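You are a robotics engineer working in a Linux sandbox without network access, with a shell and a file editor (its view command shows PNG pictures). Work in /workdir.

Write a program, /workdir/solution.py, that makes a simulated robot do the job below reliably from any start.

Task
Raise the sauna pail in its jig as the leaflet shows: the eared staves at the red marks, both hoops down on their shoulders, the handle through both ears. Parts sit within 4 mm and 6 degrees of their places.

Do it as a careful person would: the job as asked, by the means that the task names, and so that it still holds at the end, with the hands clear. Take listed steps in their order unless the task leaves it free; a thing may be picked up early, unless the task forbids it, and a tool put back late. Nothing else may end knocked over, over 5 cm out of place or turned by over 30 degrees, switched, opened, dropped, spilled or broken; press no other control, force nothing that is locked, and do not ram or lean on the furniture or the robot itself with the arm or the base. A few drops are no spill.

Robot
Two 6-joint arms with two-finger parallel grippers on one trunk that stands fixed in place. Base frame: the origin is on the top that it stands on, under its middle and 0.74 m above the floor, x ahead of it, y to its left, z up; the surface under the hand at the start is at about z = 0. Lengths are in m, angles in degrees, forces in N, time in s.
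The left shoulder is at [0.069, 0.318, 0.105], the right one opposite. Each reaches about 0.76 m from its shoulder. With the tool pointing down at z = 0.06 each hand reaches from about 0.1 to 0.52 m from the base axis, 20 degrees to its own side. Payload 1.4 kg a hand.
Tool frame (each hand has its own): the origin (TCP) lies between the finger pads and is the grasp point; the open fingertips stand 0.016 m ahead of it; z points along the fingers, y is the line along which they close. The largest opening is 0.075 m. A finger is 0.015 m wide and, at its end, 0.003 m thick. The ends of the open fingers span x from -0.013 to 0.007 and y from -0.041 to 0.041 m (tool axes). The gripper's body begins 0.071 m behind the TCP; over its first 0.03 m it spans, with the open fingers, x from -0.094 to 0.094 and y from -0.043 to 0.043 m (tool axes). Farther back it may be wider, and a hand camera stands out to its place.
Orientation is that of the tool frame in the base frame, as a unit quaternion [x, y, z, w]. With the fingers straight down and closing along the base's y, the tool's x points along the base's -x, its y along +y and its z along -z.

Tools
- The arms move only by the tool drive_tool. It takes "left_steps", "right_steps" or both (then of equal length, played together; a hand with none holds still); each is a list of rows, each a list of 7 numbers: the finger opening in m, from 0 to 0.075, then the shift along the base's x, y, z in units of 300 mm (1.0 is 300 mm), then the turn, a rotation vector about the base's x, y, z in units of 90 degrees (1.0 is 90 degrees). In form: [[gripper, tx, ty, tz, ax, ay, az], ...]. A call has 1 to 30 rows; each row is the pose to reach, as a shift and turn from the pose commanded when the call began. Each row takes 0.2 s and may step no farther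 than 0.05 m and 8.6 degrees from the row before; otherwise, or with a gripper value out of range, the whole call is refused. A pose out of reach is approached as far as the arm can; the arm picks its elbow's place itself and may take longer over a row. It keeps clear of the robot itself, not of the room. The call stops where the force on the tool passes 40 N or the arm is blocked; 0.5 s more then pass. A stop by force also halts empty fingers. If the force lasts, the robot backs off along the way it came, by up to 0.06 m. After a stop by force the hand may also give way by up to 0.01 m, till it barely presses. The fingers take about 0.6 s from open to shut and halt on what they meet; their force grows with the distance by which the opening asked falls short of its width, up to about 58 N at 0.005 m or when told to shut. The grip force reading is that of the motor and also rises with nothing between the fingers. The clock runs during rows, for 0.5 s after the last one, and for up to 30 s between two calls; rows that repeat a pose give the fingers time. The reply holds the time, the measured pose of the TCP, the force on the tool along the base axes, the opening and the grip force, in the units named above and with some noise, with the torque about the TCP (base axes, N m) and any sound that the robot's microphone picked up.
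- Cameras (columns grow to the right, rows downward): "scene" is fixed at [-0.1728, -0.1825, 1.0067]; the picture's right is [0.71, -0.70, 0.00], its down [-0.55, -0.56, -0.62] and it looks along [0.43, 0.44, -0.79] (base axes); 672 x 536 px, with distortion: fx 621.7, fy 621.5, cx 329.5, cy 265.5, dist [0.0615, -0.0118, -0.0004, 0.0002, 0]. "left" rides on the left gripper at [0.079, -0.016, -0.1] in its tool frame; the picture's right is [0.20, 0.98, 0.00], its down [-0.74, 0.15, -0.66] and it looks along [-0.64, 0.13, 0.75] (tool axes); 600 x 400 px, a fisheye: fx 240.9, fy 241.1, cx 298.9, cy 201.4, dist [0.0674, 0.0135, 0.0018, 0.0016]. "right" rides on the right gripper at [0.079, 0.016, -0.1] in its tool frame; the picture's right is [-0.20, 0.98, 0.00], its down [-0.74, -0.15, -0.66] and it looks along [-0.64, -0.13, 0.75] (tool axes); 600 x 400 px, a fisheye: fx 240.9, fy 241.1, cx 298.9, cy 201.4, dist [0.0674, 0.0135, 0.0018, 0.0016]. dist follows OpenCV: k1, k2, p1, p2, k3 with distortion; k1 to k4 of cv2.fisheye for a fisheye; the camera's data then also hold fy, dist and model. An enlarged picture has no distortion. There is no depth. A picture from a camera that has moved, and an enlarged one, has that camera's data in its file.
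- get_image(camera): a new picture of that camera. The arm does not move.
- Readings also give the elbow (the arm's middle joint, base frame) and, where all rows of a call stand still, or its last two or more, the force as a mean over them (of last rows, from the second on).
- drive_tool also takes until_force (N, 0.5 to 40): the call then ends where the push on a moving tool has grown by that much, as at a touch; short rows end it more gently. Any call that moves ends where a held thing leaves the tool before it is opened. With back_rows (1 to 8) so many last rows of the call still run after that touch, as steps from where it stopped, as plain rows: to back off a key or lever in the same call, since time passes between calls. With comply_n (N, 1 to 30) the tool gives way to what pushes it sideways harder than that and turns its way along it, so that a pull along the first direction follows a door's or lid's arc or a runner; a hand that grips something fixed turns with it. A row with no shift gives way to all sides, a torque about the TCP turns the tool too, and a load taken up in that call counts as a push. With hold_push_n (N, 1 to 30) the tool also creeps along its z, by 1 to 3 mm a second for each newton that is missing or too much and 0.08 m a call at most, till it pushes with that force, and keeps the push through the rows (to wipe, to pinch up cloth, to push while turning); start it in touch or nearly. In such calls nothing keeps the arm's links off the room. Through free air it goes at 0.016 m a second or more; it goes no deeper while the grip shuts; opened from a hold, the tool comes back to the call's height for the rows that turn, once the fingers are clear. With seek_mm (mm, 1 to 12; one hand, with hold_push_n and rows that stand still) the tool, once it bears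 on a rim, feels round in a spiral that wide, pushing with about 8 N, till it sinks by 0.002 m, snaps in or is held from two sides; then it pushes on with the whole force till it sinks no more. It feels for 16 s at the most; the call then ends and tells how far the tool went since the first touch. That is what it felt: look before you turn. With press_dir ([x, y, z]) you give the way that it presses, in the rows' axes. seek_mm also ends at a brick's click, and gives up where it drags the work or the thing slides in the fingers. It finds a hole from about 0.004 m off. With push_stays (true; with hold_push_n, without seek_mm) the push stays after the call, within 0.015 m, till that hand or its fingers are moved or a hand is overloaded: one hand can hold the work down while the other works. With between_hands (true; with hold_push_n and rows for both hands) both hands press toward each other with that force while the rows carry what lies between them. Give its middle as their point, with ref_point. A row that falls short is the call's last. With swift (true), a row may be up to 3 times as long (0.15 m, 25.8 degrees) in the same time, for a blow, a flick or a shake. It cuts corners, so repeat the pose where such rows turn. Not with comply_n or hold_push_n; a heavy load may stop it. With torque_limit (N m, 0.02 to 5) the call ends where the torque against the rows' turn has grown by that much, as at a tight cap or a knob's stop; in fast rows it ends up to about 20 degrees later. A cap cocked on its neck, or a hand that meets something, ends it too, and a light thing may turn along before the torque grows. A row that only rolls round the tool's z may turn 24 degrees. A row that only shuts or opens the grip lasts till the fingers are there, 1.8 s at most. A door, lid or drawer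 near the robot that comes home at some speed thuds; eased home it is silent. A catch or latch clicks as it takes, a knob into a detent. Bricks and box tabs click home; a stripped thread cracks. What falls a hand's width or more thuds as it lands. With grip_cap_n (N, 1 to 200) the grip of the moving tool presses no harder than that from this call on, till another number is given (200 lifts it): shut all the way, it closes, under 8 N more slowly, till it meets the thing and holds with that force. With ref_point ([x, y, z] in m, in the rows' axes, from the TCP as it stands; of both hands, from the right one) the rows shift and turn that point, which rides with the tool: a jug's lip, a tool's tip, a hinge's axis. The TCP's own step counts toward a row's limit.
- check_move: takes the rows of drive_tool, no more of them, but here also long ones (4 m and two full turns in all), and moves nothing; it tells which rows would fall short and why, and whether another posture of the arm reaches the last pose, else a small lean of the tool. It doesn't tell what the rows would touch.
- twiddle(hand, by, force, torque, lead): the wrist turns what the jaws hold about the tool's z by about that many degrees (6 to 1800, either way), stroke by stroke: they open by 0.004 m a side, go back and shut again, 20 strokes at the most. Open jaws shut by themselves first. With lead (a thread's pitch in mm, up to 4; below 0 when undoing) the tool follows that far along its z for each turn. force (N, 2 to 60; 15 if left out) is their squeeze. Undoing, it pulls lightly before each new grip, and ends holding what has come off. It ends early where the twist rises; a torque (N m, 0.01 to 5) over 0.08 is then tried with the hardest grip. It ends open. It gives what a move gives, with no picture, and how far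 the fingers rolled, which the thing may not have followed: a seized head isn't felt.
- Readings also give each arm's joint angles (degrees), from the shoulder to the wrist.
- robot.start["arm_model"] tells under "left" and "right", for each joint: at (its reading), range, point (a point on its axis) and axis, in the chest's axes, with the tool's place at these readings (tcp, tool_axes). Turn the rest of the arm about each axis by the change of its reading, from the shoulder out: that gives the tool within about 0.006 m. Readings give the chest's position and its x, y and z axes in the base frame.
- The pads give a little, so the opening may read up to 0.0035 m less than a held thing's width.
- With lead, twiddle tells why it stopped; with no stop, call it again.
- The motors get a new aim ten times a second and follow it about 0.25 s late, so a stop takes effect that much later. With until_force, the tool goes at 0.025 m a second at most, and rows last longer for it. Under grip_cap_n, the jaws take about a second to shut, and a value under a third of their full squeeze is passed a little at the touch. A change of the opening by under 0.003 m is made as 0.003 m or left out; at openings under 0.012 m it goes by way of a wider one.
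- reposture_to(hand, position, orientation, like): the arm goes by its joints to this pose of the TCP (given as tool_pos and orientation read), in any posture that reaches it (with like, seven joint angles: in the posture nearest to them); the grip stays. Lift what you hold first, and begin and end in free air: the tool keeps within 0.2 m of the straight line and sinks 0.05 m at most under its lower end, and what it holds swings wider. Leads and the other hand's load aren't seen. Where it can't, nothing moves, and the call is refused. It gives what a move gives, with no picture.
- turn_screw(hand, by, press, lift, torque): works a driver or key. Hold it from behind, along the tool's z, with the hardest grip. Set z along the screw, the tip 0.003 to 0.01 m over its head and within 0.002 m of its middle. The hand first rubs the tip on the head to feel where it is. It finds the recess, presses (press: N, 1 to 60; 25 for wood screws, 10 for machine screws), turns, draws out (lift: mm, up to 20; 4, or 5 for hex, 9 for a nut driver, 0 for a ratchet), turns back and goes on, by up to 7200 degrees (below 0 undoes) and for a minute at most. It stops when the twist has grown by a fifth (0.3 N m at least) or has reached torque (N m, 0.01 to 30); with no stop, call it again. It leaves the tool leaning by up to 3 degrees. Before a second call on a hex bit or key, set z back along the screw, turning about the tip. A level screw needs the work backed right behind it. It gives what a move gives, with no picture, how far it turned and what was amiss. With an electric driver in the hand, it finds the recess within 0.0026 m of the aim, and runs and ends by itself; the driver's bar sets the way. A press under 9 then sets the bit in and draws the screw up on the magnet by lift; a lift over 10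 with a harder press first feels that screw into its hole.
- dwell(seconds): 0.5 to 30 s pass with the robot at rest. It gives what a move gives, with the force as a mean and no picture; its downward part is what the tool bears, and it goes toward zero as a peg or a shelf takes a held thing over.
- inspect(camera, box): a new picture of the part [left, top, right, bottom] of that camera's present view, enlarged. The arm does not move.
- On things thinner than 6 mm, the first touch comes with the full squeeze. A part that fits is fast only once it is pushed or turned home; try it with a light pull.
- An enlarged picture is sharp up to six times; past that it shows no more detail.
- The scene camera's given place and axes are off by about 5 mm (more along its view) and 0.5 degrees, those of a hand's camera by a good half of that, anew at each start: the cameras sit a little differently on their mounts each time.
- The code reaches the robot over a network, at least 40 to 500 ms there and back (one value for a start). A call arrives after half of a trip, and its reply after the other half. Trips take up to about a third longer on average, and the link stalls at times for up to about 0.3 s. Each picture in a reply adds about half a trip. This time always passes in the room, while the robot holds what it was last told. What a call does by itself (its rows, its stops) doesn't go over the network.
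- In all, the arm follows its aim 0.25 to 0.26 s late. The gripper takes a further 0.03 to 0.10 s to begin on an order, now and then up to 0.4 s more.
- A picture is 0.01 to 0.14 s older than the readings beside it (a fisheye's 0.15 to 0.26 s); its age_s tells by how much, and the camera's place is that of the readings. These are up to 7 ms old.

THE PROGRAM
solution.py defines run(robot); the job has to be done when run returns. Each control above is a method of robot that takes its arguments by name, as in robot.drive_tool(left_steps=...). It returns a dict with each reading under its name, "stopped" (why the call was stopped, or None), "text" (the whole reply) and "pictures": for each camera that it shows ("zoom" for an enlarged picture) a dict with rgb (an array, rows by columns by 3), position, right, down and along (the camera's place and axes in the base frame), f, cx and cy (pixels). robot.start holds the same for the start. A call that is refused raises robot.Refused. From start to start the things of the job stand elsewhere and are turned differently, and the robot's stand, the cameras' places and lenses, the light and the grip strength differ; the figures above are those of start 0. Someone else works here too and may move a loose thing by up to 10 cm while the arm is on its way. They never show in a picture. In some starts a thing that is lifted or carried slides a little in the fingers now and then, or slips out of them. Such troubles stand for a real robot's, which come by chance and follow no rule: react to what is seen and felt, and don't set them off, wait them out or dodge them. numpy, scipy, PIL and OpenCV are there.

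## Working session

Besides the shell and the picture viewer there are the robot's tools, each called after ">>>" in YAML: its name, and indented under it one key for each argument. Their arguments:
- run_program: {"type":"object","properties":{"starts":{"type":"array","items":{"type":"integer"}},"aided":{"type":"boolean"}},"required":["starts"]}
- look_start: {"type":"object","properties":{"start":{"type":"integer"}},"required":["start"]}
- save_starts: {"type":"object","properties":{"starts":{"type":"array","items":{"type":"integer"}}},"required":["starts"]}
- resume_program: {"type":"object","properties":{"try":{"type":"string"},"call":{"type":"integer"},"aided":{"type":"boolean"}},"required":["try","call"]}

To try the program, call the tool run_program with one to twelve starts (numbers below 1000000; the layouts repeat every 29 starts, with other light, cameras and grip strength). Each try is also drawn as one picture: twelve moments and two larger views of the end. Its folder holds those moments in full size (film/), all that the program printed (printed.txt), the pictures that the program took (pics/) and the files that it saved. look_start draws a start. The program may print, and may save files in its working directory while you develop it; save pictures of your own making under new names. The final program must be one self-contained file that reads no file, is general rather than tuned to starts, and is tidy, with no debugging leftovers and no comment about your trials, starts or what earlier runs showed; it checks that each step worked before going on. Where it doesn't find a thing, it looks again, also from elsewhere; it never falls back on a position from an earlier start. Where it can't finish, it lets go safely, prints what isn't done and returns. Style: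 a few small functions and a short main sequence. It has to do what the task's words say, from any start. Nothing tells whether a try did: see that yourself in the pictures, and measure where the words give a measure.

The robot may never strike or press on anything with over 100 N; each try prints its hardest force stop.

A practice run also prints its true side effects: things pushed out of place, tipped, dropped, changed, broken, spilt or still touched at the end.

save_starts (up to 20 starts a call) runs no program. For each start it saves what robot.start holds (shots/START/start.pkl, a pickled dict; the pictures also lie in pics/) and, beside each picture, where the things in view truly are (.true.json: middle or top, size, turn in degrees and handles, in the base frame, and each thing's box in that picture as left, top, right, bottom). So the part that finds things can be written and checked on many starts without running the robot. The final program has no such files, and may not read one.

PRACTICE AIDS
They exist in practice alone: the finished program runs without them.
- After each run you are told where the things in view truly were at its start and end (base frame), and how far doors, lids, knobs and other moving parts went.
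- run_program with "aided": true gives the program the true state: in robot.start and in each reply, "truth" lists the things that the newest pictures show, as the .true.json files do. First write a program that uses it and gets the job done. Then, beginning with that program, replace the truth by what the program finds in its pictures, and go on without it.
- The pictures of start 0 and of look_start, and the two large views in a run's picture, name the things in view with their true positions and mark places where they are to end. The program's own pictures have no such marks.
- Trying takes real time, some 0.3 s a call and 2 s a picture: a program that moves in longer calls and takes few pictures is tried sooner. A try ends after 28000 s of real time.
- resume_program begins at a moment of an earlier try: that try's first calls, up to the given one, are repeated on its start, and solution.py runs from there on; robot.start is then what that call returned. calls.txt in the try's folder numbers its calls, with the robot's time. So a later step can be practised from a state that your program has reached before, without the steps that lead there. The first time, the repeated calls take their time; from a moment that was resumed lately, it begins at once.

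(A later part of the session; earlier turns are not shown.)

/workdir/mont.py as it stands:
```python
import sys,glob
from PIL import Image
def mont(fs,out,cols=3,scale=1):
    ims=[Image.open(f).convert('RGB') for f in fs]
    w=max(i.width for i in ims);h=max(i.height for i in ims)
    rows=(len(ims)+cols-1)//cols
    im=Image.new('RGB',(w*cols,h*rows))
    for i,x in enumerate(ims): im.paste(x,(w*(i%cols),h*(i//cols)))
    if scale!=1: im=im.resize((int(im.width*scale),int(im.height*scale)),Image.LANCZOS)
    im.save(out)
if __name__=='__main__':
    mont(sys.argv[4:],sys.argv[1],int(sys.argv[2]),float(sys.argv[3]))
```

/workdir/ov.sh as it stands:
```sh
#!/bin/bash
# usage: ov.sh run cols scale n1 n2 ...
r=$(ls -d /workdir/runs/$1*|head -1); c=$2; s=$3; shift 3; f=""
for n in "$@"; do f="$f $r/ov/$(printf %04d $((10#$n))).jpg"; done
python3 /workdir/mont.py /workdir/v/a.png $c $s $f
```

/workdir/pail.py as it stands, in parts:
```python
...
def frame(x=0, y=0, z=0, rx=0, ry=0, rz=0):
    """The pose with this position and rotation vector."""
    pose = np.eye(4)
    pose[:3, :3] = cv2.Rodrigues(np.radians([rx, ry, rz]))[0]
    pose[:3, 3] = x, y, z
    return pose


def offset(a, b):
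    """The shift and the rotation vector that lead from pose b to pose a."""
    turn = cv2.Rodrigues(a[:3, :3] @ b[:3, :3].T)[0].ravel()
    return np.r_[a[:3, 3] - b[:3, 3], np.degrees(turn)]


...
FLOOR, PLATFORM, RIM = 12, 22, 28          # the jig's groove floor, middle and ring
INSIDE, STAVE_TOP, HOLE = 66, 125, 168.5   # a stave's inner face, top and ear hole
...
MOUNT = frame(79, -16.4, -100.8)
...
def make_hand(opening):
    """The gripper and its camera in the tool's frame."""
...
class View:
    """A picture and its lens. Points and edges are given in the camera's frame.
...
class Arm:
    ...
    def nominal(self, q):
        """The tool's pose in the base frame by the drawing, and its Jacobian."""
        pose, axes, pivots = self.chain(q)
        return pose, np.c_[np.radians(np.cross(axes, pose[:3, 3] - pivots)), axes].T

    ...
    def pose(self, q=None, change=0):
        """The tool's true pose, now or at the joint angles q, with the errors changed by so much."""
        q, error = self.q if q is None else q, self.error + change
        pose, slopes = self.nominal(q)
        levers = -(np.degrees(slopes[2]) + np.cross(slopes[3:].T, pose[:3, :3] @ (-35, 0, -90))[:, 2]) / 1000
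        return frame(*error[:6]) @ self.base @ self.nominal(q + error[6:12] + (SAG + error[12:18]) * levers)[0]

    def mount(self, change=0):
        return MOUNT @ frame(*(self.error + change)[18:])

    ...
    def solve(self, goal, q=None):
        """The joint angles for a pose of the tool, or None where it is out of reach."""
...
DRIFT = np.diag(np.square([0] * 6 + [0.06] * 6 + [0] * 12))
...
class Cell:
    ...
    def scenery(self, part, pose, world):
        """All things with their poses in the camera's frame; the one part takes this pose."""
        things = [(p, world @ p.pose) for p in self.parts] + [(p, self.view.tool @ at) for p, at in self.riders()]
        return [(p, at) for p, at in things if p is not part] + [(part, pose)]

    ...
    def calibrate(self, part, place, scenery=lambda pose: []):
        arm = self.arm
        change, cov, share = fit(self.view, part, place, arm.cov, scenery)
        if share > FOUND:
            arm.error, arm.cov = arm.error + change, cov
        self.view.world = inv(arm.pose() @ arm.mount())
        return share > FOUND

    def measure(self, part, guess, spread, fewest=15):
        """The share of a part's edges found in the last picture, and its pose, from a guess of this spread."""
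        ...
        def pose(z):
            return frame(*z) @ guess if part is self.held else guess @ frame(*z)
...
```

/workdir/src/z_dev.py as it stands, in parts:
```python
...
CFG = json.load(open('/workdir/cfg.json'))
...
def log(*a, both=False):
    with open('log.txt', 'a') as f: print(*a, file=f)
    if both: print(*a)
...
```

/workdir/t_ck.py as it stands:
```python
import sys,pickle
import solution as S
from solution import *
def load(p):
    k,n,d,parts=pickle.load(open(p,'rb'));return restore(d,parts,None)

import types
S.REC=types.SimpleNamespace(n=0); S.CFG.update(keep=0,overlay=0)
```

View /workdir/v/a.png

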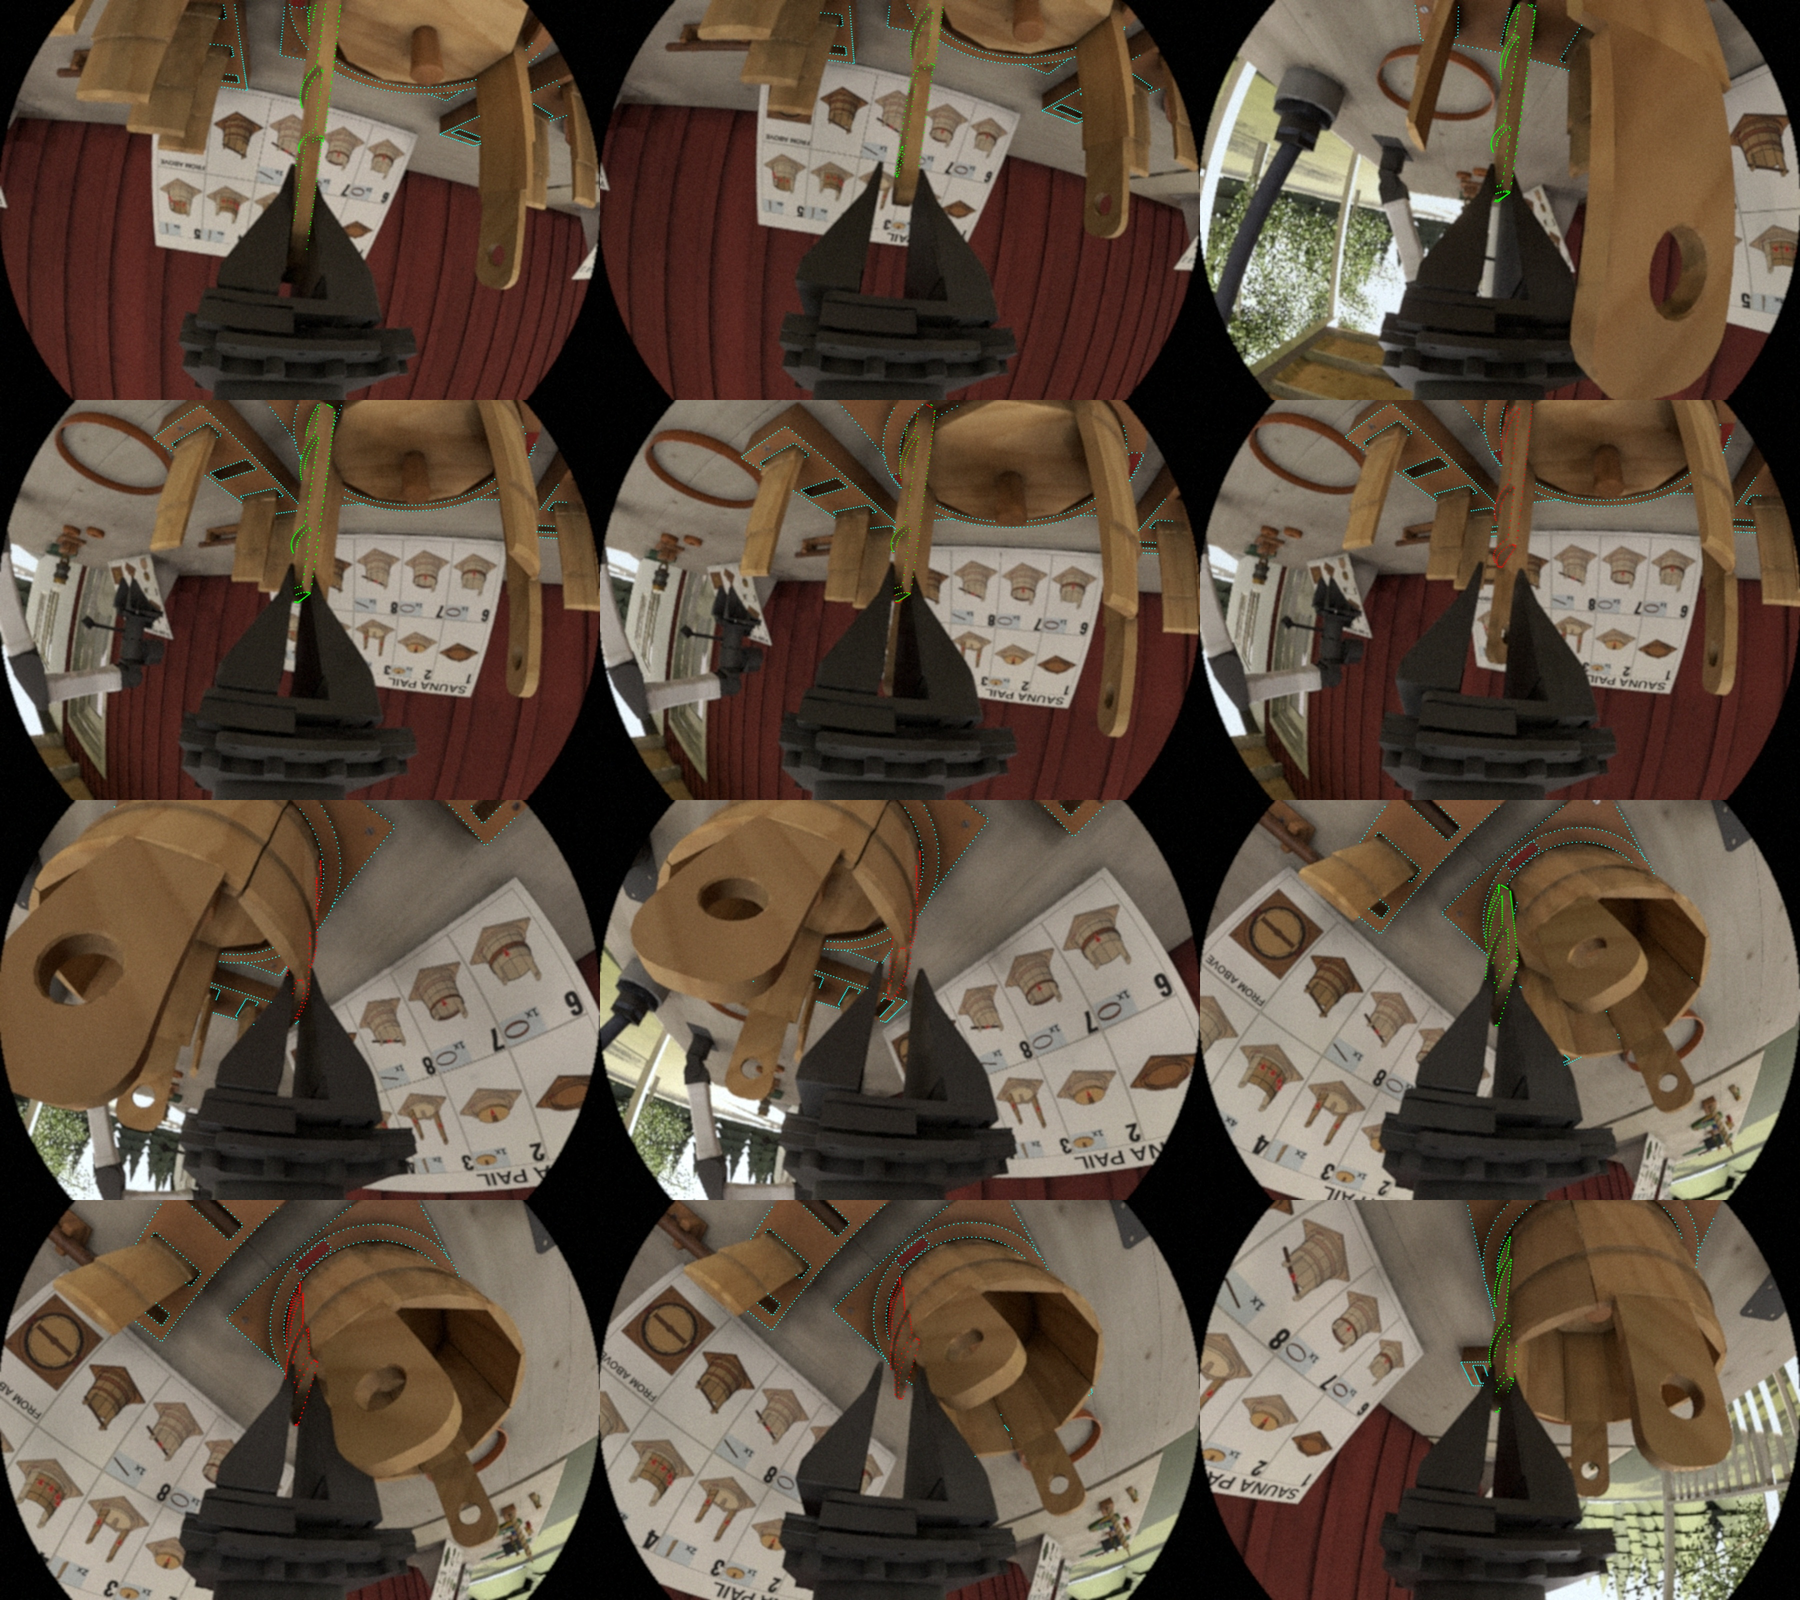

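```bash
cd /workdir; cat > t_pic.py <<'E'
from t_ck import *
import glob,json,os
from PIL import Image
def pics(run):
    calls=[int(l.split()[0]) for l in open(f'runs/{run}/calls.txt') if 'get_image' in l or 'inspect' in l]
    files=[f for f in sorted(glob.glob(f'runs/{run}/pics/*.png')) if not os.path.basename(f).startswith('000_')]
    assert len(calls)==len(files),(len(calls),len(files))
    return dict(zip(calls,files))
def view_of(f):
    return View(dict(json.load(open(f[:-4]+'.json')),rgb=np.array(Image.open(f).convert('RGB'))))
def aligned(cell,f):
    """left-hand picture with the camera pose from the stated pose, the arm's errors and a jig fit"""
    v=view_of(f); a=cell.arm
    tool=v.stated@inv(MOUNT); q=a.solve(a.base@tool)
    if q is None: q=a.q
    for _ in range(20):
        p,J=a.nominal(q); q=q+np.linalg.solve(J,offset(tool,p))
    a.q=q; cell.view=v; v.tool=inv(a.mount()); cov=a.cov; a.cov=cov+20*DRIFT
    ok=cell.calibrate(cell.jig,lambda z: inv(a.pose(change=z)@a.mount(z)),lambda pose: cell.scenery(cell.jig,pose,pose)); a.cov=cov
    return ok
S.CFG['verbose']=0
def steps(run):
    L=[l for l in open(f'runs/{run}/log.txt') if l.startswith('== ') and not l.startswith('== end')]
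    return [(int(l.split()[1]),int(l.split('call ')[1].split(',')[0])) for l in L]
if __name__=='__main__':
    run=sys.argv[1]; slot=int(sys.argv[2]); P=pics(run); st=steps(run); lo,hi=map(int,sys.argv[3:5])
    for n,f in P.items():
        if 'left' not in f or not lo<=n<=hi: continue
        k=max(k for k,c in st if c<n); cell=load(f'runs/{run}/ck{k:02d}.pkl'); cell.hand=make_hand(12)
        ok=aligned(cell,f); ear=cell.staves[slot]
        seat=frame(rz={9:270,4:90}[slot])@frame(INSIDE+.2,0,FLOOR)
        fits=[cell.measure(ear,seat@frame(ry=r),(.5,1,.3,.5,1.5,1.5),40) for r in (2,0,-2,-4,-6)]
        sh,p=max(fits,key=lambda e:e[0])
        if sh>0.3: print(k,n,ok,round(sh,2),offset(inv(seat)@p,np.eye(4)),[round(f[0],2) for f in fits],flush=True)
E
export OMP_NUM_THREADS=1; (python3 t_pic.py 025_start7 9 116 530 > v/m1.txt 2>&1 & python3 t_pic.py 025_start11 9 116 530 > v/m2.txt 2>&1; wait); cat v/m1.txt; echo; cat v/m2.txt
```

```text
4 116 True 0.62 [-0.76  0.35 -0.01 -0.28  0.21 -0.48] [np.float64(0.49), np.float64(0.62), np.float64(0.6), np.float64(0.61), np.float64(0.18)]
5 131 True 0.81 [-0.36 -0.05 -0.13  0.36 -0.15 -0.3 ] [0, np.float64(0.81), np.float64(0.81), np.float64(0.81), np.float64(0.81)]
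5 137 True 0.84 [-0.55  0.62 -0.28  0.04  0.04 -0.57] [np.float64(0.83), np.float64(0.84), np.float64(0.84), np.float64(0.84), np.float64(0.26)]
5 141 True 0.79 [-0.34  0.46 -0.17  0.08  0.08 -0.63] [np.float64(0.76), np.float64(0.79), np.float64(0.77), np.float64(0.76), np.float64(0.26)]
5 143 True 0.8 [-0.09  0.25 -0.2   0.12  0.11 -0.67] [np.float64(0.79), np.float64(0.78), np.float64(0.78), np.float64(0.75), np.float64(0.8)]
5 146 True 0.76 [-0.39  0.19 -0.18  0.13  0.04 -0.66] [np.float64(0.73), np.float64(0.75), np.float64(0.76), np.float64(0.76), np.float64(0.26)]
6 150 True 0.66 [ 0.34 -0.3  -0.11  0.12 -0.08 -0.39] [np.float64(0.63), np.float64(0.62), np.float64(0.62), np.float64(0.66), 0]
6 156 True 0.67 [ 0.1  -0.13 -0.6   0.28 -0.27 -0.4 ] [np.float64(0.56), np.float64(0.58), np.float64(0.65), np.float64(0.67), 0]
6 158 True 0.73 [ 0.   -0.35  0.21  0.2  -0.19 -0.5 ] [np.float64(0.71), np.float64(0.73), np.float64(0.66), np.float64(0.66), 0]
6 160 True 0.65 [ 0.03 -0.38  0.29  0.11 -0.15 -0.35] [np.float64(0.65), np.float64(0.65), np.float64(0.52), 0, 0]
6 162 True 0.5 [ 0.13 -0.4  -0.2   0.25  0.03 -0.65] [np.float64(0.5), np.float64(0.5), np.float64(0.5), np.float64(0.5), np.float64(0.5)]
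6 169 True 0.48 [-0.68  1.99  0.13  0.15  0.73 -3.16] [np.float64(0.47), np.float64(0.47), np.float64(0.48), np.float64(0.44), np.float64(0.24)]
6 180 True 0.44 [-0.13  0.57  0.   -0.03 -0.66 -4.37] [np.float64(0.4), np.float64(0.32), np.float64(0.41), np.float64(0.44), np.float64(0.43)]
6 182 True 0.47 [ 1.24 -3.46  0.06  0.03 -0.72  2.84] [np.float64(0.42), np.float64(0.44), np.float64(0.47), np.float64(0.47), np.float64(0.2)]
6 185 True 0.56 [ 1.09 -2.51 -0.09  0.5  -1.11  0.9 ] [np.float64(0.54), np.float64(0.53), np.float64(0.53), np.float64(0.56), np.float64(0.23)]
7 189 True 0.62 [ 0.29  0.19 -0.06 -0.11 -0.57 -0.36] [np.float64(0.58), np.float64(0.6), np.float64(0.62), np.float64(0.61), np.float64(0.61)]
7 193 True 0.62 [ 0.45  0.29 -0.09 -0.16 -1.11 -0.64] [np.float64(0.57), np.float64(0.59), np.float64(0.57), np.float64(0.62), np.float64(0.62)]
7 195 True 0.74 [ 0.53  0.11 -0.11 -0.17 -0.99 -0.6 ] [np.float64(0.73), np.float64(0.72), np.float64(0.73), np.float64(0.74), np.float64(0.74)]
7 197 True 0.65 [ 0.36 -0.03  0.1  -0.07 -0.58 -0.75] [np.float64(0.65), np.float64(0.65), np.float64(0.63), np.float64(0.64), np.float64(0.64)]
7 199 True 0.52 [ 0.44 -0.07  0.02  0.08 -0.16 -0.32] [np.float64(0.43), np.float64(0.52), np.float64(0.51), np.float64(0.52), np.float64(0.34)]
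7 202 True 0.59 [ 0.11  0.86 -0.01  0.46  0.15 -0.23] [np.float64(0.52), np.float64(0.59), np.float64(0.58), np.float64(0.58), np.float64(0.59)]
7 205 True 0.62 [ 0.81 -1.08 -0.03  0.44  2.37  1.88] [np.float64(0.62), np.float64(0.53), np.float64(0.53), np.float64(0.55), np.float64(0.55)]
7 207 True 0.57 [ 0.75 -0.91 -0.03  1.01  2.88  0.59] [np.float64(0.57), np.float64(0.46), np.float64(0.51), np.float64(0.35), np.float64(0.54)]
7 210 True 0.56 [ 0.26  0.58  0.01  0.32  0.04 -0.33] [np.float64(0.53), np.float64(0.56), np.float64(0.55), np.float64(0.53), np.float64(0.56)]
8 228 True 0.75 [-0.39 -0.4  -0.02 -0.15  0.11  0.28] [0, np.float64(0.7), np.float64(0.73), np.float64(0.5), np.float64(0.75)]
8 232 True 0.7 [-0.08 -0.17 -0.02 -0.1   0.1  -0.03] [0, np.float64(0.69), np.float64(0.69), np.float64(0.7), np.float64(0.23)]
8 234 True 0.63 [-0.55 -0.18  0.02 -0.07  0.01  0.82] [np.float64(0.55), np.float64(0.63), np.float64(0.61), np.float64(0.2), np.float64(0.23)]
8 237 True 0.68 [-0.24 -0.1   0.02 -0.16  0.09 -0.15] [np.float64(0.66), np.float64(0.66), np.float64(0.66), np.float64(0.68), np.float64(0.22)]
9 251 True 0.84 [ 0.02  0.01 -0.22  0.28  0.19 -0.35] [np.float64(0.84), np.float64(0.84), np.float64(0.82), np.float64(0.83), np.float64(0.83)]
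9 258 True 0.77 [ 0.09  0.08 -0.12  0.22  0.12 -0.26] [np.float64(0.76), np.float64(0.77), np.float64(0.76), np.float64(0.75), np.float64(0.76)]
9 261 True 0.81 [-0.05  0.13 -0.19  0.29  0.27 -0.16] [np.float64(0.81), np.float64(0.79), np.float64(0.79), np.float64(0.79), np.float64(0.78)]
9 263 True 0.76 [-0.    0.03 -0.23  0.22  0.14 -0.58] [np.float64(0.74), np.float64(0.76), np.float64(0.76), np.float64(0.76), np.float64(0.74)]
9 266 True 0.77 [ 0.01  0.14 -0.2   0.22  0.31 -0.02] [np.float64(0.77), np.float64(0.74), np.float64(0.72), np.float64(0.72), np.float64(0.72)]
10 282 True 0.74 [ 0.22 -0.09 -0.    0.09 -0.73  0.65] [np.float64(0.73), np.float64(0.72), np.float64(0.74), np.float64(0.72), np.float64(0.72)]
10 290 True 0.7 [-0.    0.3  -0.16  0.13 -0.17  0.27] [np.float64(0.7), np.float64(0.7), np.float64(0.69), np.float64(0.69), np.float64(0.67)]
10 294 True 0.69 [ 0.11 -0.   -0.25  0.06 -0.34 -0.58] [np.float64(0.67), np.float64(0.67), np.float64(0.69), np.float64(0.67), np.float64(0.66)]
10 296 True 0.64 [ 0.16  0.08  0.04  0.13 -1.07 -0.91] [np.float64(0.59), np.float64(0.57), np.float64(0.6), np.float64(0.64), np.float64(0.6)]
10 299 True 0.62 [ 0.03  0.24 -0.26  0.13 -0.18 -0.05] [np.float64(0.54), np.float64(0.62), np.float64(0.6), np.float64(0.59), np.float64(0.61)]
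11 314 True 0.62 [ 0.3   0.45  0.1   0.4  -0.13 -0.16] [np.float64(0.56), np.float64(0.61), np.float64(0.58), np.float64(0.6), np.float64(0.62)]
11 317 True 0.56 [ 0.14 -1.31  0.11 -0.04 -0.11 -0.3 ] [np.float64(0.54), np.float64(0.55), np.float64(0.56), np.float64(0.55), np.float64(0.5)]
11 319 True 0.61 [ 0.41 -0.44  0.09  0.22 -0.06 -1.28] [np.float64(0.59), np.float64(0.6), np.float64(0.6), np.float64(0.6), np.float64(0.61)]
11 321 True 0.66 [ 0.26 -0.79  0.26  0.1   0.01 -1.48] [np.float64(0.65), np.float64(0.66), np.float64(0.65), np.float64(0.62), np.float64(0.64)]
11 324 True 0.59 [ 0.41 -0.57  0.06  0.23  0.02 -0.95] [np.float64(0.57), np.float64(0.55), np.float64(0.56), np.float64(0.56), np.float64(0.59)]
12 339 False 0.55 [-0.83  0.29  0.19  0.58 -0.29  0.38] [np.float64(0.53), np.float64(0.55), np.float64(0.53), np.float64(0.54), np.float64(0.52)]
12 341 True 0.62 [-0.47 -2.03  0.07 -0.16  0.01  0.4 ] [np.float64(0.62), np.float64(0.62), np.float64(0.6), np.float64(0.6), np.float64(0.59)]
12 346 True 0.65 [-0.54 -1.39  0.17 -0.18  0.26 -0.11] [np.float64(0.65), np.float64(0.65), np.float64(0.65), np.float64(0.65), np.float64(0.21)]
12 348 True 0.61 [ 0.65 -0.81 -0.15 -0.02 -0.15 -0.33] [np.float64(0.6), np.float64(0.61), np.float64(0.6), np.float64(0.59), np.float64(0.45)]
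12 351 True 0.67 [ 0.15 -0.86  0.07 -0.03 -0.07  0.19] [np.float64(0.67), np.float64(0.67), np.float64(0.65), np.float64(0.66), np.float64(0.67)]
13 382 True 0.39 [-0.04  0.7   0.07 -0.54 -7.57  0.76] [0, 0, 0, 0, np.float64(0.39)]
13 400 True 0.36 [-0.   -0.27 -0.06  0.19 -7.78  1.  ] [0, 0, 0, 0, np.float64(0.36)]
13 411 True 0.49 [-0.08 -0.15 -0.03  0.14 -2.44 -0.67] [0, 0, 0, np.float64(0.38), np.float64(0.49)]
13 427 True 0.66 [ 0.27 -0.11 -0.01  0.06 -0.19 -1.  ] [0, np.float64(0.66), 0, np.float64(0.36), np.float64(0.36)]
14 447 True 0.51 [-0.01  0.5  -0.   -0.07 -0.36 -0.09] [np.float64(0.51), np.float64(0.48), np.float64(0.49), np.float64(0.5), np.float64(0.51)]
15 470 True 0.54 [-0.07 -0.07 -0.01 -0.08 -2.97  2.21] [0, 0, 0, 0, np.float64(0.54)]
15 495 True 0.39 [-0.08 -0.14 -0.02  0.08 -2.57  0.21] [0, 0, 0, np.float64(0.39), np.float64(0.37)]
15 510 True 0.41 [ 0.01 -0.44 -0.06  0.27 -2.83  0.22] [0, 0, 0, 0, np.float64(0.41)]
16 519 True 0.79 [-0.57  0.56  0.06  0.12 -0.04 -0.05] [np.float64(0.79), np.float64(0.79), np.float64(0.79), np.float64(0.79), np.float64(0.77)]
17 521 True 0.68 [-0.47 -0.21  0.07 -0.27 -0.12 -0.07] [np.float64(0.67), np.float64(0.67), np.float64(0.68), np.float64(0.67), np.float64(0.46)]

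4 117 True 0.36 [ 0.95 -0.   -0.02  0.24  0.23  0.84] [np.float64(0.33), np.float64(0.36), np.float64(0.35), np.float64(0.25), np.float64(0.16)]
4 119 True 0.54 [ 0.13  0.02  0.03 -0.21 -0.44 -0.03] [np.float64(0.54), np.float64(0.53), np.float64(0.53), np.float64(0.54), np.float64(0.2)]
4 122 True 0.59 [-0.61 -0.12 -0.01 -0.08  0.03 -0.16] [np.float64(0.59), np.float64(0.59), np.float64(0.58), np.float64(0.57), np.float64(0.19)]
5 137 True 0.82 [-0.34  0.5   0.05  0.17 -0.01  0.2 ] [0, np.float64(0.82), np.float64(0.82), np.float64(0.82), np.float64(0.82)]
5 143 True 0.73 [-0.67 -0.11 -0.42  0.05  0.09 -0.36] [np.float64(0.73), np.float64(0.65), np.float64(0.65), np.float64(0.65), np.float64(0.22)]
5 148 True 0.74 [-0.39  0.58 -0.15 -0.06  0.14 -0.25] [np.float64(0.73), np.float64(0.72), np.float64(0.72), np.float64(0.74), np.float64(0.23)]
5 150 True 0.74 [-0.3   1.04  0.13 -0.88  0.34 -0.07] [np.float64(0.71), np.float64(0.74), np.float64(0.72), np.float64(0.74), np.float64(0.21)]
5 153 True 0.74 [-0.54  0.31 -0.3  -0.31  0.14 -0.26] [np.float64(0.73), np.float64(0.73), np.float64(0.74), np.float64(0.73), np.float64(0.23)]
6 157 True 0.59 [ 0.28  0.66 -0.22 -0.09 -0.38 -0.36] [np.float64(0.59), np.float64(0.58), np.float64(0.57), np.float64(0.57), 0]
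6 162 True 0.77 [ 0.08  0.48  0.25  0.05 -0.3  -0.1 ] [np.float64(0.76), np.float64(0.73), np.float64(0.74), np.float64(0.74), np.float64(0.77)]
6 164 True 0.7 [ 0.07  0.4   0.24  0.03 -0.3  -0.29] [np.float64(0.67), np.float64(0.67), np.float64(0.69), np.float64(0.7), np.float64(0.34)]
6 166 True 0.59 [-0.02  0.36 -0.    0.02 -0.48 -0.13] [np.float64(0.59), np.float64(0.55), np.float64(0.56), np.float64(0.55), 0]
6 168 True 0.62 [ 0.13  0.07 -0.14  0.08 -0.06 -0.34] [np.float64(0.62), np.float64(0.6), np.float64(0.61), np.float64(0.62), np.float64(0.3)]
6 182 True 0.54 [-0.38  0.29 -0.2   0.    0.02 -1.73] [np.float64(0.54), np.float64(0.52), np.float64(0.53), np.float64(0.51), np.float64(0.52)]
6 188 True 0.41 [ 0.2   0.14  0.04 -0.52 -0.82 -2.56] [np.float64(0.34), np.float64(0.41), np.float64(0.35), np.float64(0.35), np.float64(0.37)]
6 190 True 0.41 [ 0.6  -1.15 -0.16  0.06 -0.5   1.41] [np.float64(0.41), np.float64(0.41), np.float64(0.36), np.float64(0.32), np.float64(0.29)]
6 193 True 0.49 [ 0.55 -1.32 -0.15  0.28 -0.73  1.29] [np.float64(0.48), np.float64(0.49), np.float64(0.47), np.float64(0.47), np.float64(0.47)]
7 197 True 0.6 [ 0.35  1.02 -0.   -0.16 -0.77  0.5 ] [np.float64(0.6), np.float64(0.59), np.float64(0.58), np.float64(0.58), np.float64(0.6)]
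7 200 True 0.59 [ 0.39  0.94 -0.09 -0.18 -0.89  0.74] [np.float64(0.58), np.float64(0.58), np.float64(0.59), np.float64(0.58), np.float64(0.58)]
7 202 True 0.73 [ 0.45  1.15 -0.11 -0.18 -1.07  0.54] [np.float64(0.72), np.float64(0.72), np.float64(0.72), np.float64(0.73), np.float64(0.72)]
7 204 True 0.64 [ 0.43  1.15 -0.11 -0.22 -1.09  0.27] [np.float64(0.6), np.float64(0.62), np.float64(0.62), np.float64(0.64), np.float64(0.63)]
7 206 True 0.59 [ 0.67  0.23  0.05 -0.13 -0.17  0.51] [np.float64(0.56), np.float64(0.57), np.float64(0.58), np.float64(0.59), np.float64(0.56)]
7 211 True 0.6 [ 0.26  0.72 -0.01 -0.05 -0.01  0.27] [np.float64(0.6), np.float64(0.6), np.float64(0.58), np.float64(0.6), np.float64(0.59)]
7 213 True 0.64 [ 0.28  0.72  0.   -0.02  0.04  0.31] [np.float64(0.64), np.float64(0.64), np.float64(0.62), np.float64(0.62), np.float64(0.61)]
7 215 True 0.63 [ 0.22  0.74  0.02  0.   -0.02  0.05] [np.float64(0.63), np.float64(0.63), np.float64(0.63), np.float64(0.63), np.float64(0.63)]
7 218 True 0.64 [ 0.13  0.72  0.03 -0.04  0.01  0.21] [np.float64(0.52), np.float64(0.63), np.float64(0.64), np.float64(0.52), np.float64(0.64)]
8 231 True 0.86 [-0.38  0.14  0.03 -0.24  0.08  0.47] [0, np.float64(0.86), np.float64(0.86), np.float64(0.6), np.float64(0.86)]
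8 242 True 0.8 [-0.5  -0.01  0.02 -0.34  0.09  1.  ] [np.float64(0.65), np.float64(0.8), np.float64(0.6), np.float64(0.65), np.float64(0.23)]
8 255 True 0.75 [-0.43  0.23  0.02 -0.28  0.01  0.97] [0, np.float64(0.75), np.float64(0.67), np.float64(0.72), np.float64(0.22)]
8 257 True 0.57 [-0.23 -0.13  0.06 -0.28  0.03  1.34] [np.float64(0.56), np.float64(0.57), np.float64(0.49), np.float64(0.15), np.float64(0.52)]
8 260 True 0.71 [-0.38  0.28  0.05 -0.31  0.01  1.12] [np.float64(0.71), np.float64(0.71), np.float64(0.56), np.float64(0.57), np.float64(0.21)]
9 276 True 0.84 [ 0.12  0.83 -0.02  0.17 -0.1   0.11] [np.float64(0.83), np.float64(0.82), np.float64(0.82), np.float64(0.84), np.float64(0.83)]
9 282 True 0.81 [ 0.09  0.61 -0.04  0.1   0.04  0.61] [np.float64(0.8), np.float64(0.8), np.float64(0.81), np.float64(0.79), np.float64(0.79)]
9 290 True 0.81 [-0.06  0.6  -0.22  0.11  0.2   0.85] [np.float64(0.81), np.float64(0.81), np.float64(0.81), np.float64(0.81), np.float64(0.79)]
9 292 True 0.81 [-0.17  0.66 -0.23  0.09  0.4   0.99] [np.float64(0.81), np.float64(0.78), np.float64(0.78), np.float64(0.76), np.float64(0.75)]
9 295 True 0.78 [-0.08  0.5  -0.14 -0.06  0.49  1.23] [np.float64(0.78), np.float64(0.77), np.float64(0.76), np.float64(0.77), np.float64(0.77)]
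10 309 True 0.79 [ 0.06  0.41 -0.02 -0.12 -0.48  0.85] [np.float64(0.77), np.float64(0.78), np.float64(0.79), np.float64(0.78), np.float64(0.79)]
10 314 True 0.53 [ 0.47  1.03 -0.03  0.14 -0.61  1.61] [np.float64(0.51), np.float64(0.51), np.float64(0.53), np.float64(0.53), np.float64(0.5)]
10 321 True 0.71 [ 0.05  0.78 -0.06 -0.08 -0.51 -0.39] [np.float64(0.7), np.float64(0.71), np.float64(0.71), np.float64(0.7), np.float64(0.69)]
10 323 True 0.68 [-0.04  0.7  -0.33  0.06  1.88 -0.4 ] [np.float64(0.68), np.float64(0.66), np.float64(0.64), np.float64(0.64), np.float64(0.63)]
10 326 True 0.71 [-0.07  0.88 -0.22 -0.03 -0.17 -0.33] [np.float64(0.71), np.float64(0.7), np.float64(0.69), np.float64(0.69), np.float64(0.66)]
11 339 True 0.66 [ 0.31  0.77  0.14  0.12 -0.29 -0.17] [np.float64(0.36), np.float64(0.65), np.float64(0.65), np.float64(0.66), np.float64(0.64)]
11 344 True 0.62 [ 0.34 -0.03  0.03 -0.05 -0.19 -0.48] [np.float64(0.6), np.float64(0.62), np.float64(0.62), np.float64(0.62), np.float64(0.62)]
11 348 True 0.67 [ 0.69  0.3   0.02  0.03 -0.47  0.03] [np.float64(0.64), np.float64(0.65), np.float64(0.65), np.float64(0.65), np.float64(0.67)]
11 350 True 0.65 [ 0.4   0.17  0.15  0.03 -0.28 -0.52] [np.float64(0.31), np.float64(0.64), np.float64(0.65), np.float64(0.63), np.float64(0.63)]
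11 353 True 0.59 [ 0.41  0.12  0.12 -0.07 -0.22 -0.38] [np.float64(0.35), np.float64(0.55), np.float64(0.57), np.float64(0.59), np.float64(0.34)]
12 366 True 0.67 [ 0.04 -0.63  0.13 -0.29 -0.12  0.68] [np.float64(0.66), np.float64(0.67), np.float64(0.6), np.float64(0.59), np.float64(0.59)]
12 370 True 0.73 [ 0.96  0.54  0.18  0.01 -0.23  0.57] [np.float64(0.73), np.float64(0.73), np.float64(0.73), np.float64(0.73), np.float64(0.51)]
12 373 True 0.69 [ 0.78  0.73  0.22  0.09 -0.22  0.4 ] [np.float64(0.67), np.float64(0.68), np.float64(0.69), np.float64(0.69), np.float64(0.44)]
12 375 True 0.66 [ 0.71  0.49  0.3  -0.02 -0.02  0.33] [np.float64(0.66), np.float64(0.64), np.float64(0.63), np.float64(0.64), np.float64(0.65)]
12 378 True 0.64 [ 0.66  0.59  0.22 -0.05 -0.33  0.98] [np.float64(0.63), np.float64(0.62), np.float64(0.63), np.float64(0.63), np.float64(0.64)]
13 433 True 0.46 [ 0.23  0.01  0.01 -0.03 -0.19  0.75] [0, 0, 0, np.float64(0.46), 0]
14 453 True 0.58 [-0.41  0.65  0.1  -0.12 -0.03 -0.02] [np.float64(0.58), np.float64(0.57), np.float64(0.56), np.float64(0.57), np.float64(0.55)]
15 457 True 0.87 [ 0.18  0.88  0.08 -0.07 -0.29 -0.46] [np.float64(0.84), np.float64(0.84), np.float64(0.87), np.float64(0.86), np.float64(0.85)]
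15 464 True 0.82 [ 0.09  1.1   0.29 -0.3  -0.33 -0.28] [np.float64(0.82), np.float64(0.81), np.float64(0.81), np.float64(0.81), np.float64(0.81)]
15 466 True 0.8 [ 0.25  0.69  0.35 -0.46 -0.67 -0.04] [np.float64(0.77), np.float64(0.78), np.float64(0.79), np.float64(0.77), np.float64(0.8)]
15 468 True 0.83 [ 0.15  0.89  0.01 -0.46 -0.73 -0.27] [np.float64(0.81), np.float64(0.82), np.float64(0.82), np.float64(0.83), np.float64(0.81)]
15 481 True 0.49 [-0.12 -0.23 -0.02  0.03 -2.79  2.1 ] [0, 0, 0, 0, np.float64(0.49)]
16 518 True 0.72 [-0.74  0.75  0.16 -0.31 -0.12  0.  ] [np.float64(0.72), np.float64(0.7), np.float64(0.71), np.float64(0.7), np.float64(0.32)]
17 520 True 0.72 [-0.35  0.59  0.13 -0.45 -0.41 -0.  ] [np.float64(0.7), np.float64(0.72), np.float64(0.72), np.float64(0.71), np.float64(0.35)]
```

```bash
cd /workdir; sed -n '/^== 17/,$p' runs/025_start11/log.txt | grep -v "route" | cut -c1-110; ./ov.sh 025_start7 2 0.6 540 553 599 608
```

```text
== 17 the handle: call 518, 1826s
   [520] jig 0.86 n750 [-0.04 -0.12  0.02 -0.07  0.01 -0.01]
   [520] eared stave 0.76 n155 [-0.41  0.43  0.19 -0.14 -0.2   0.03]
   [520] eared stave 0.57 n134 [-0.25  0.01 -0.18  0.12 -0.09 -0.14]
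   [524] handle 0.70 n121 [-2.28  1.05  0.07  0.1   0.   -0.48]
   settle 1.10 in 7
   [534] handle 0.84 n122 [-0.12  4.36  1.23  0.29  0.    1.49]
   near False [-4.42 -0.59  2.19 -0.05 -1.25  1.11] 4 6
   TROUBLE at call 534: the fingers are not round the handle
   TROUBLE at call 540: the way is blocked
   [544] jig 0.84 n756 [-0.07  0.05  0.23 -0.01 -0.1  -0.01]
   [544] eared stave 0.80 n153 [ 0.06  0.23  0.09 -0.   -0.09  0.11]
   [544] eared stave 0.60 n133 [-0.14  0.13 -0.11  0.16 -0.06 -0.19]
   [548] handle 0.69 n121 [ 0.84 -1.98  0.52 -0.    0.    0.46]
   settle 1.05 in 4
   [555] handle 0.85 n124 [-0.84  1.73  0.75  0.24 -0.   -0.32]
   near True [-1.78  0.26  2.   -0.12 -0.34 -0.51] 4 6
   width 12.7
   [559] handle 0.73 n112 [-0.23 -0.65  0.06  0.05 -0.03  0.05]
   [559] handle 0.73 n113 [-2.51 -0.18  2.55  0.01 -0.85  0.18]
   [563] jig 0.75 n791 [21.08  1.45  2.87 -0.84  0.15 -0.23]
   [564] jig 0.95 n125 [-0.49  0.38  0.19 -0.01  0.04  0.1 ]
   [564] handle 0.82 n114 [-0.37 -0.21  0.27  0.05 -0.06 -0.33]
   [564] handle 0.90 n115 [-3.31  0.27  3.42 -0.04  1.16 -0.55]
   [565] eared stave 0.53 n139 [ 0.01 -0.    0.01 -0.17  0.25 -0.02]
   [565] handle 0.18 n195 [-0.02 -0.7   0.42 -0.    1.41 -0.23]
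   near False [ -1.02 -13.75   0.19  -0.62   0.01   0.35] 1.2 2
   settle 0.55 in 4
   [570] jig 0.98 n166 [ 0.01 -0.19  0.36 -0.18 -0.12  0.02]
   [570] handle 0.78 n114 [-0.35 -0.15  0.26  0.05 -0.07 -0.38]
   [570] handle 0.87 n115 [-3.31  0.26  3.46 -0.02  1.14 -0.53]
   [571] eared stave 0.58 n137 [ 0.01 -0.    0.01 -0.2   0.25  0.02]
   [571] handle 0.19 n200 [-0.   -0.45  1.13 -0.    1.32  0.13]
   near True [-0.39 -0.4   0.32 -0.14 -0.18  0.19] 1.2 2
   TROUBLE at call 585: the way is blocked
   [603] jig 0.79 n745 [21.02  1.68  2.43 -0.77  0.02 -0.17]
   [604] jig 0.95 n136 [-0.01  0.18 -0.19  0.15  0.09 -0.03]
   [604] handle 0.78 n114 [-0.31 -0.23  0.16  0.03 -0.03 -0.31]
   [604] handle 0.89 n115 [-3.34  0.2   3.46 -0.04  1.74 -0.55]
   SLID at call 604 handle [-3.34  0.2   3.46 -0.04  1.74 -0.55]
   [605] eared stave 0.34 n142 [ 0.    0.01  0.    0.64 -0.41  0.98]
   near False [ -1.13 -14.81   1.84   1.92   0.08   1.  ] 1.2 2
   settle 0.48 in 5
   [611] jig 0.98 n160 [-0.08 -0.37 -0.05 -0.16  0.01 -0.02]
   [611] handle 0.91 n115 [-0.05  0.06  0.07 -0.03  0.01 -0.05]
   [611] handle 0.91 n114 [-1.73  0.3   1.76 -0.09  1.37 -0.25]
   [612] eared stave 0.34 n141 [ 0.    0.    0.    0.57 -0.41  0.89]
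   near True [-0.44 -0.48 -0.65 -0.2  -0.47  0.11] 1.2 2
   TROUBLE at call 626: the way is blocked
   [644] jig 0.81 n747 [20.94  1.84  2.65 -0.74  0.02 -0.18]
   [645] jig 0.98 n140 [ 0.12  0.17  0.08  0.09 -0.01 -0.03]
   [645] handle 0.89 n115 [-0.03  0.04  0.04 -0.    0.01 -0.01]
   [645] handle 0.89 n114 [-1.65  0.27  1.67 -0.06  1.35 -0.2 ]
   [646] eared stave 0.35 n139 [ 0.    0.    0.    0.43 -0.31  0.74]
   near False [ 2.26 -9.46 -0.08  0.42 -0.18  0.63] 1.2 2
   settle 0.59 in 4
   [651] jig 0.96 n162 [ 0.05  0.08 -0.01  0.02  0.    0.02]
   [651] handle 0.90 n115 [-0.06 -0.03  0.09 -0.    0.    0.05]
   [651] handle 0.92 n116 [-2.1   0.31  2.12 -0.08  1.67 -0.24]
   [652] eared stave 0.28 n138 [-0.    0.    0.    0.37 -0.33  0.66]
   near True [ 0.43 -0.25 -0.42  0.07  0.17 -0.09] 1.2 2
   TROUBLE at call 667: the way is blocked
NOT DONE the handle
   settle 0.61 in 8
== end: call 704, 2389s cpu 146 0:0 1:1 2:16 3:48 4:92 5:122 6:153 7:193 8:218 9:260 10:295 11:326 12:353 13:3
```

View /workdir/v/a.png

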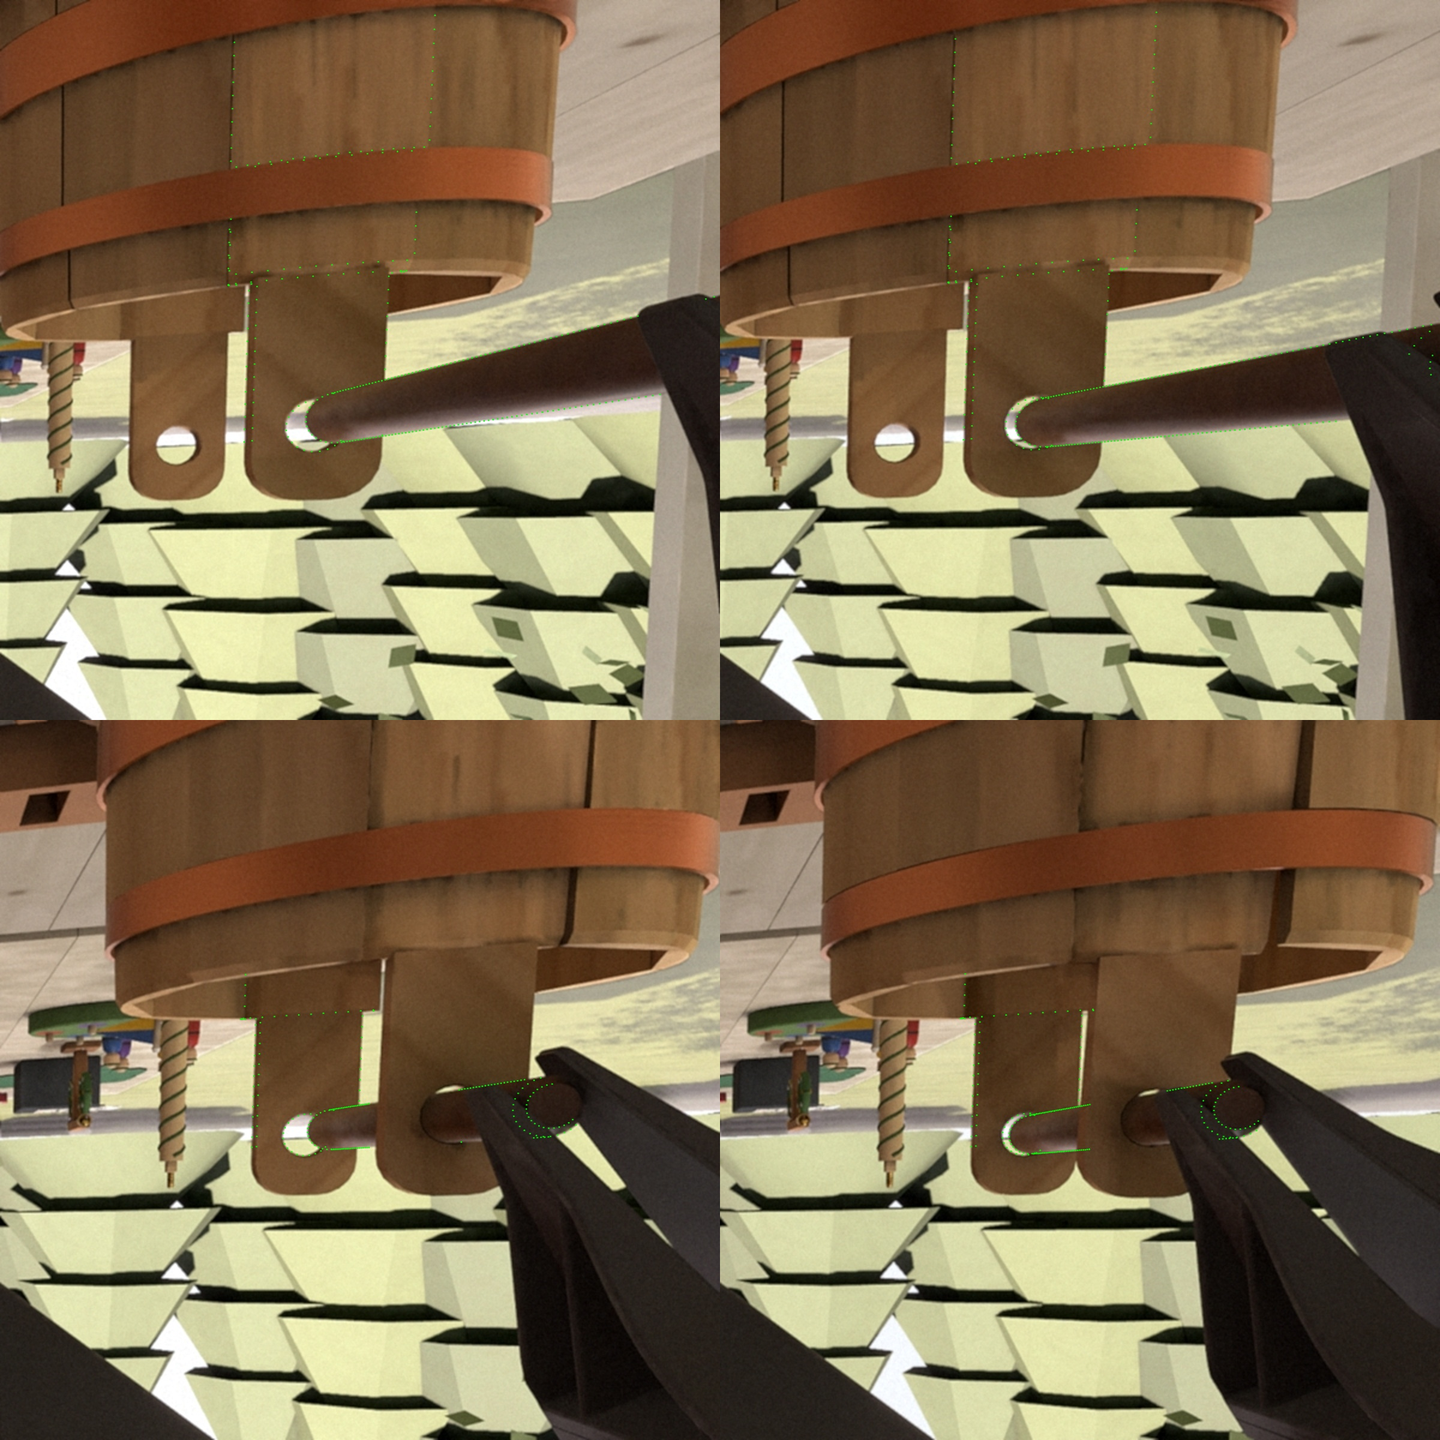

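```bash
cd /workdir; ./ov.sh 025_start11 3 0.5 565 571 605 534 564 570
```

```text
(no output)
```

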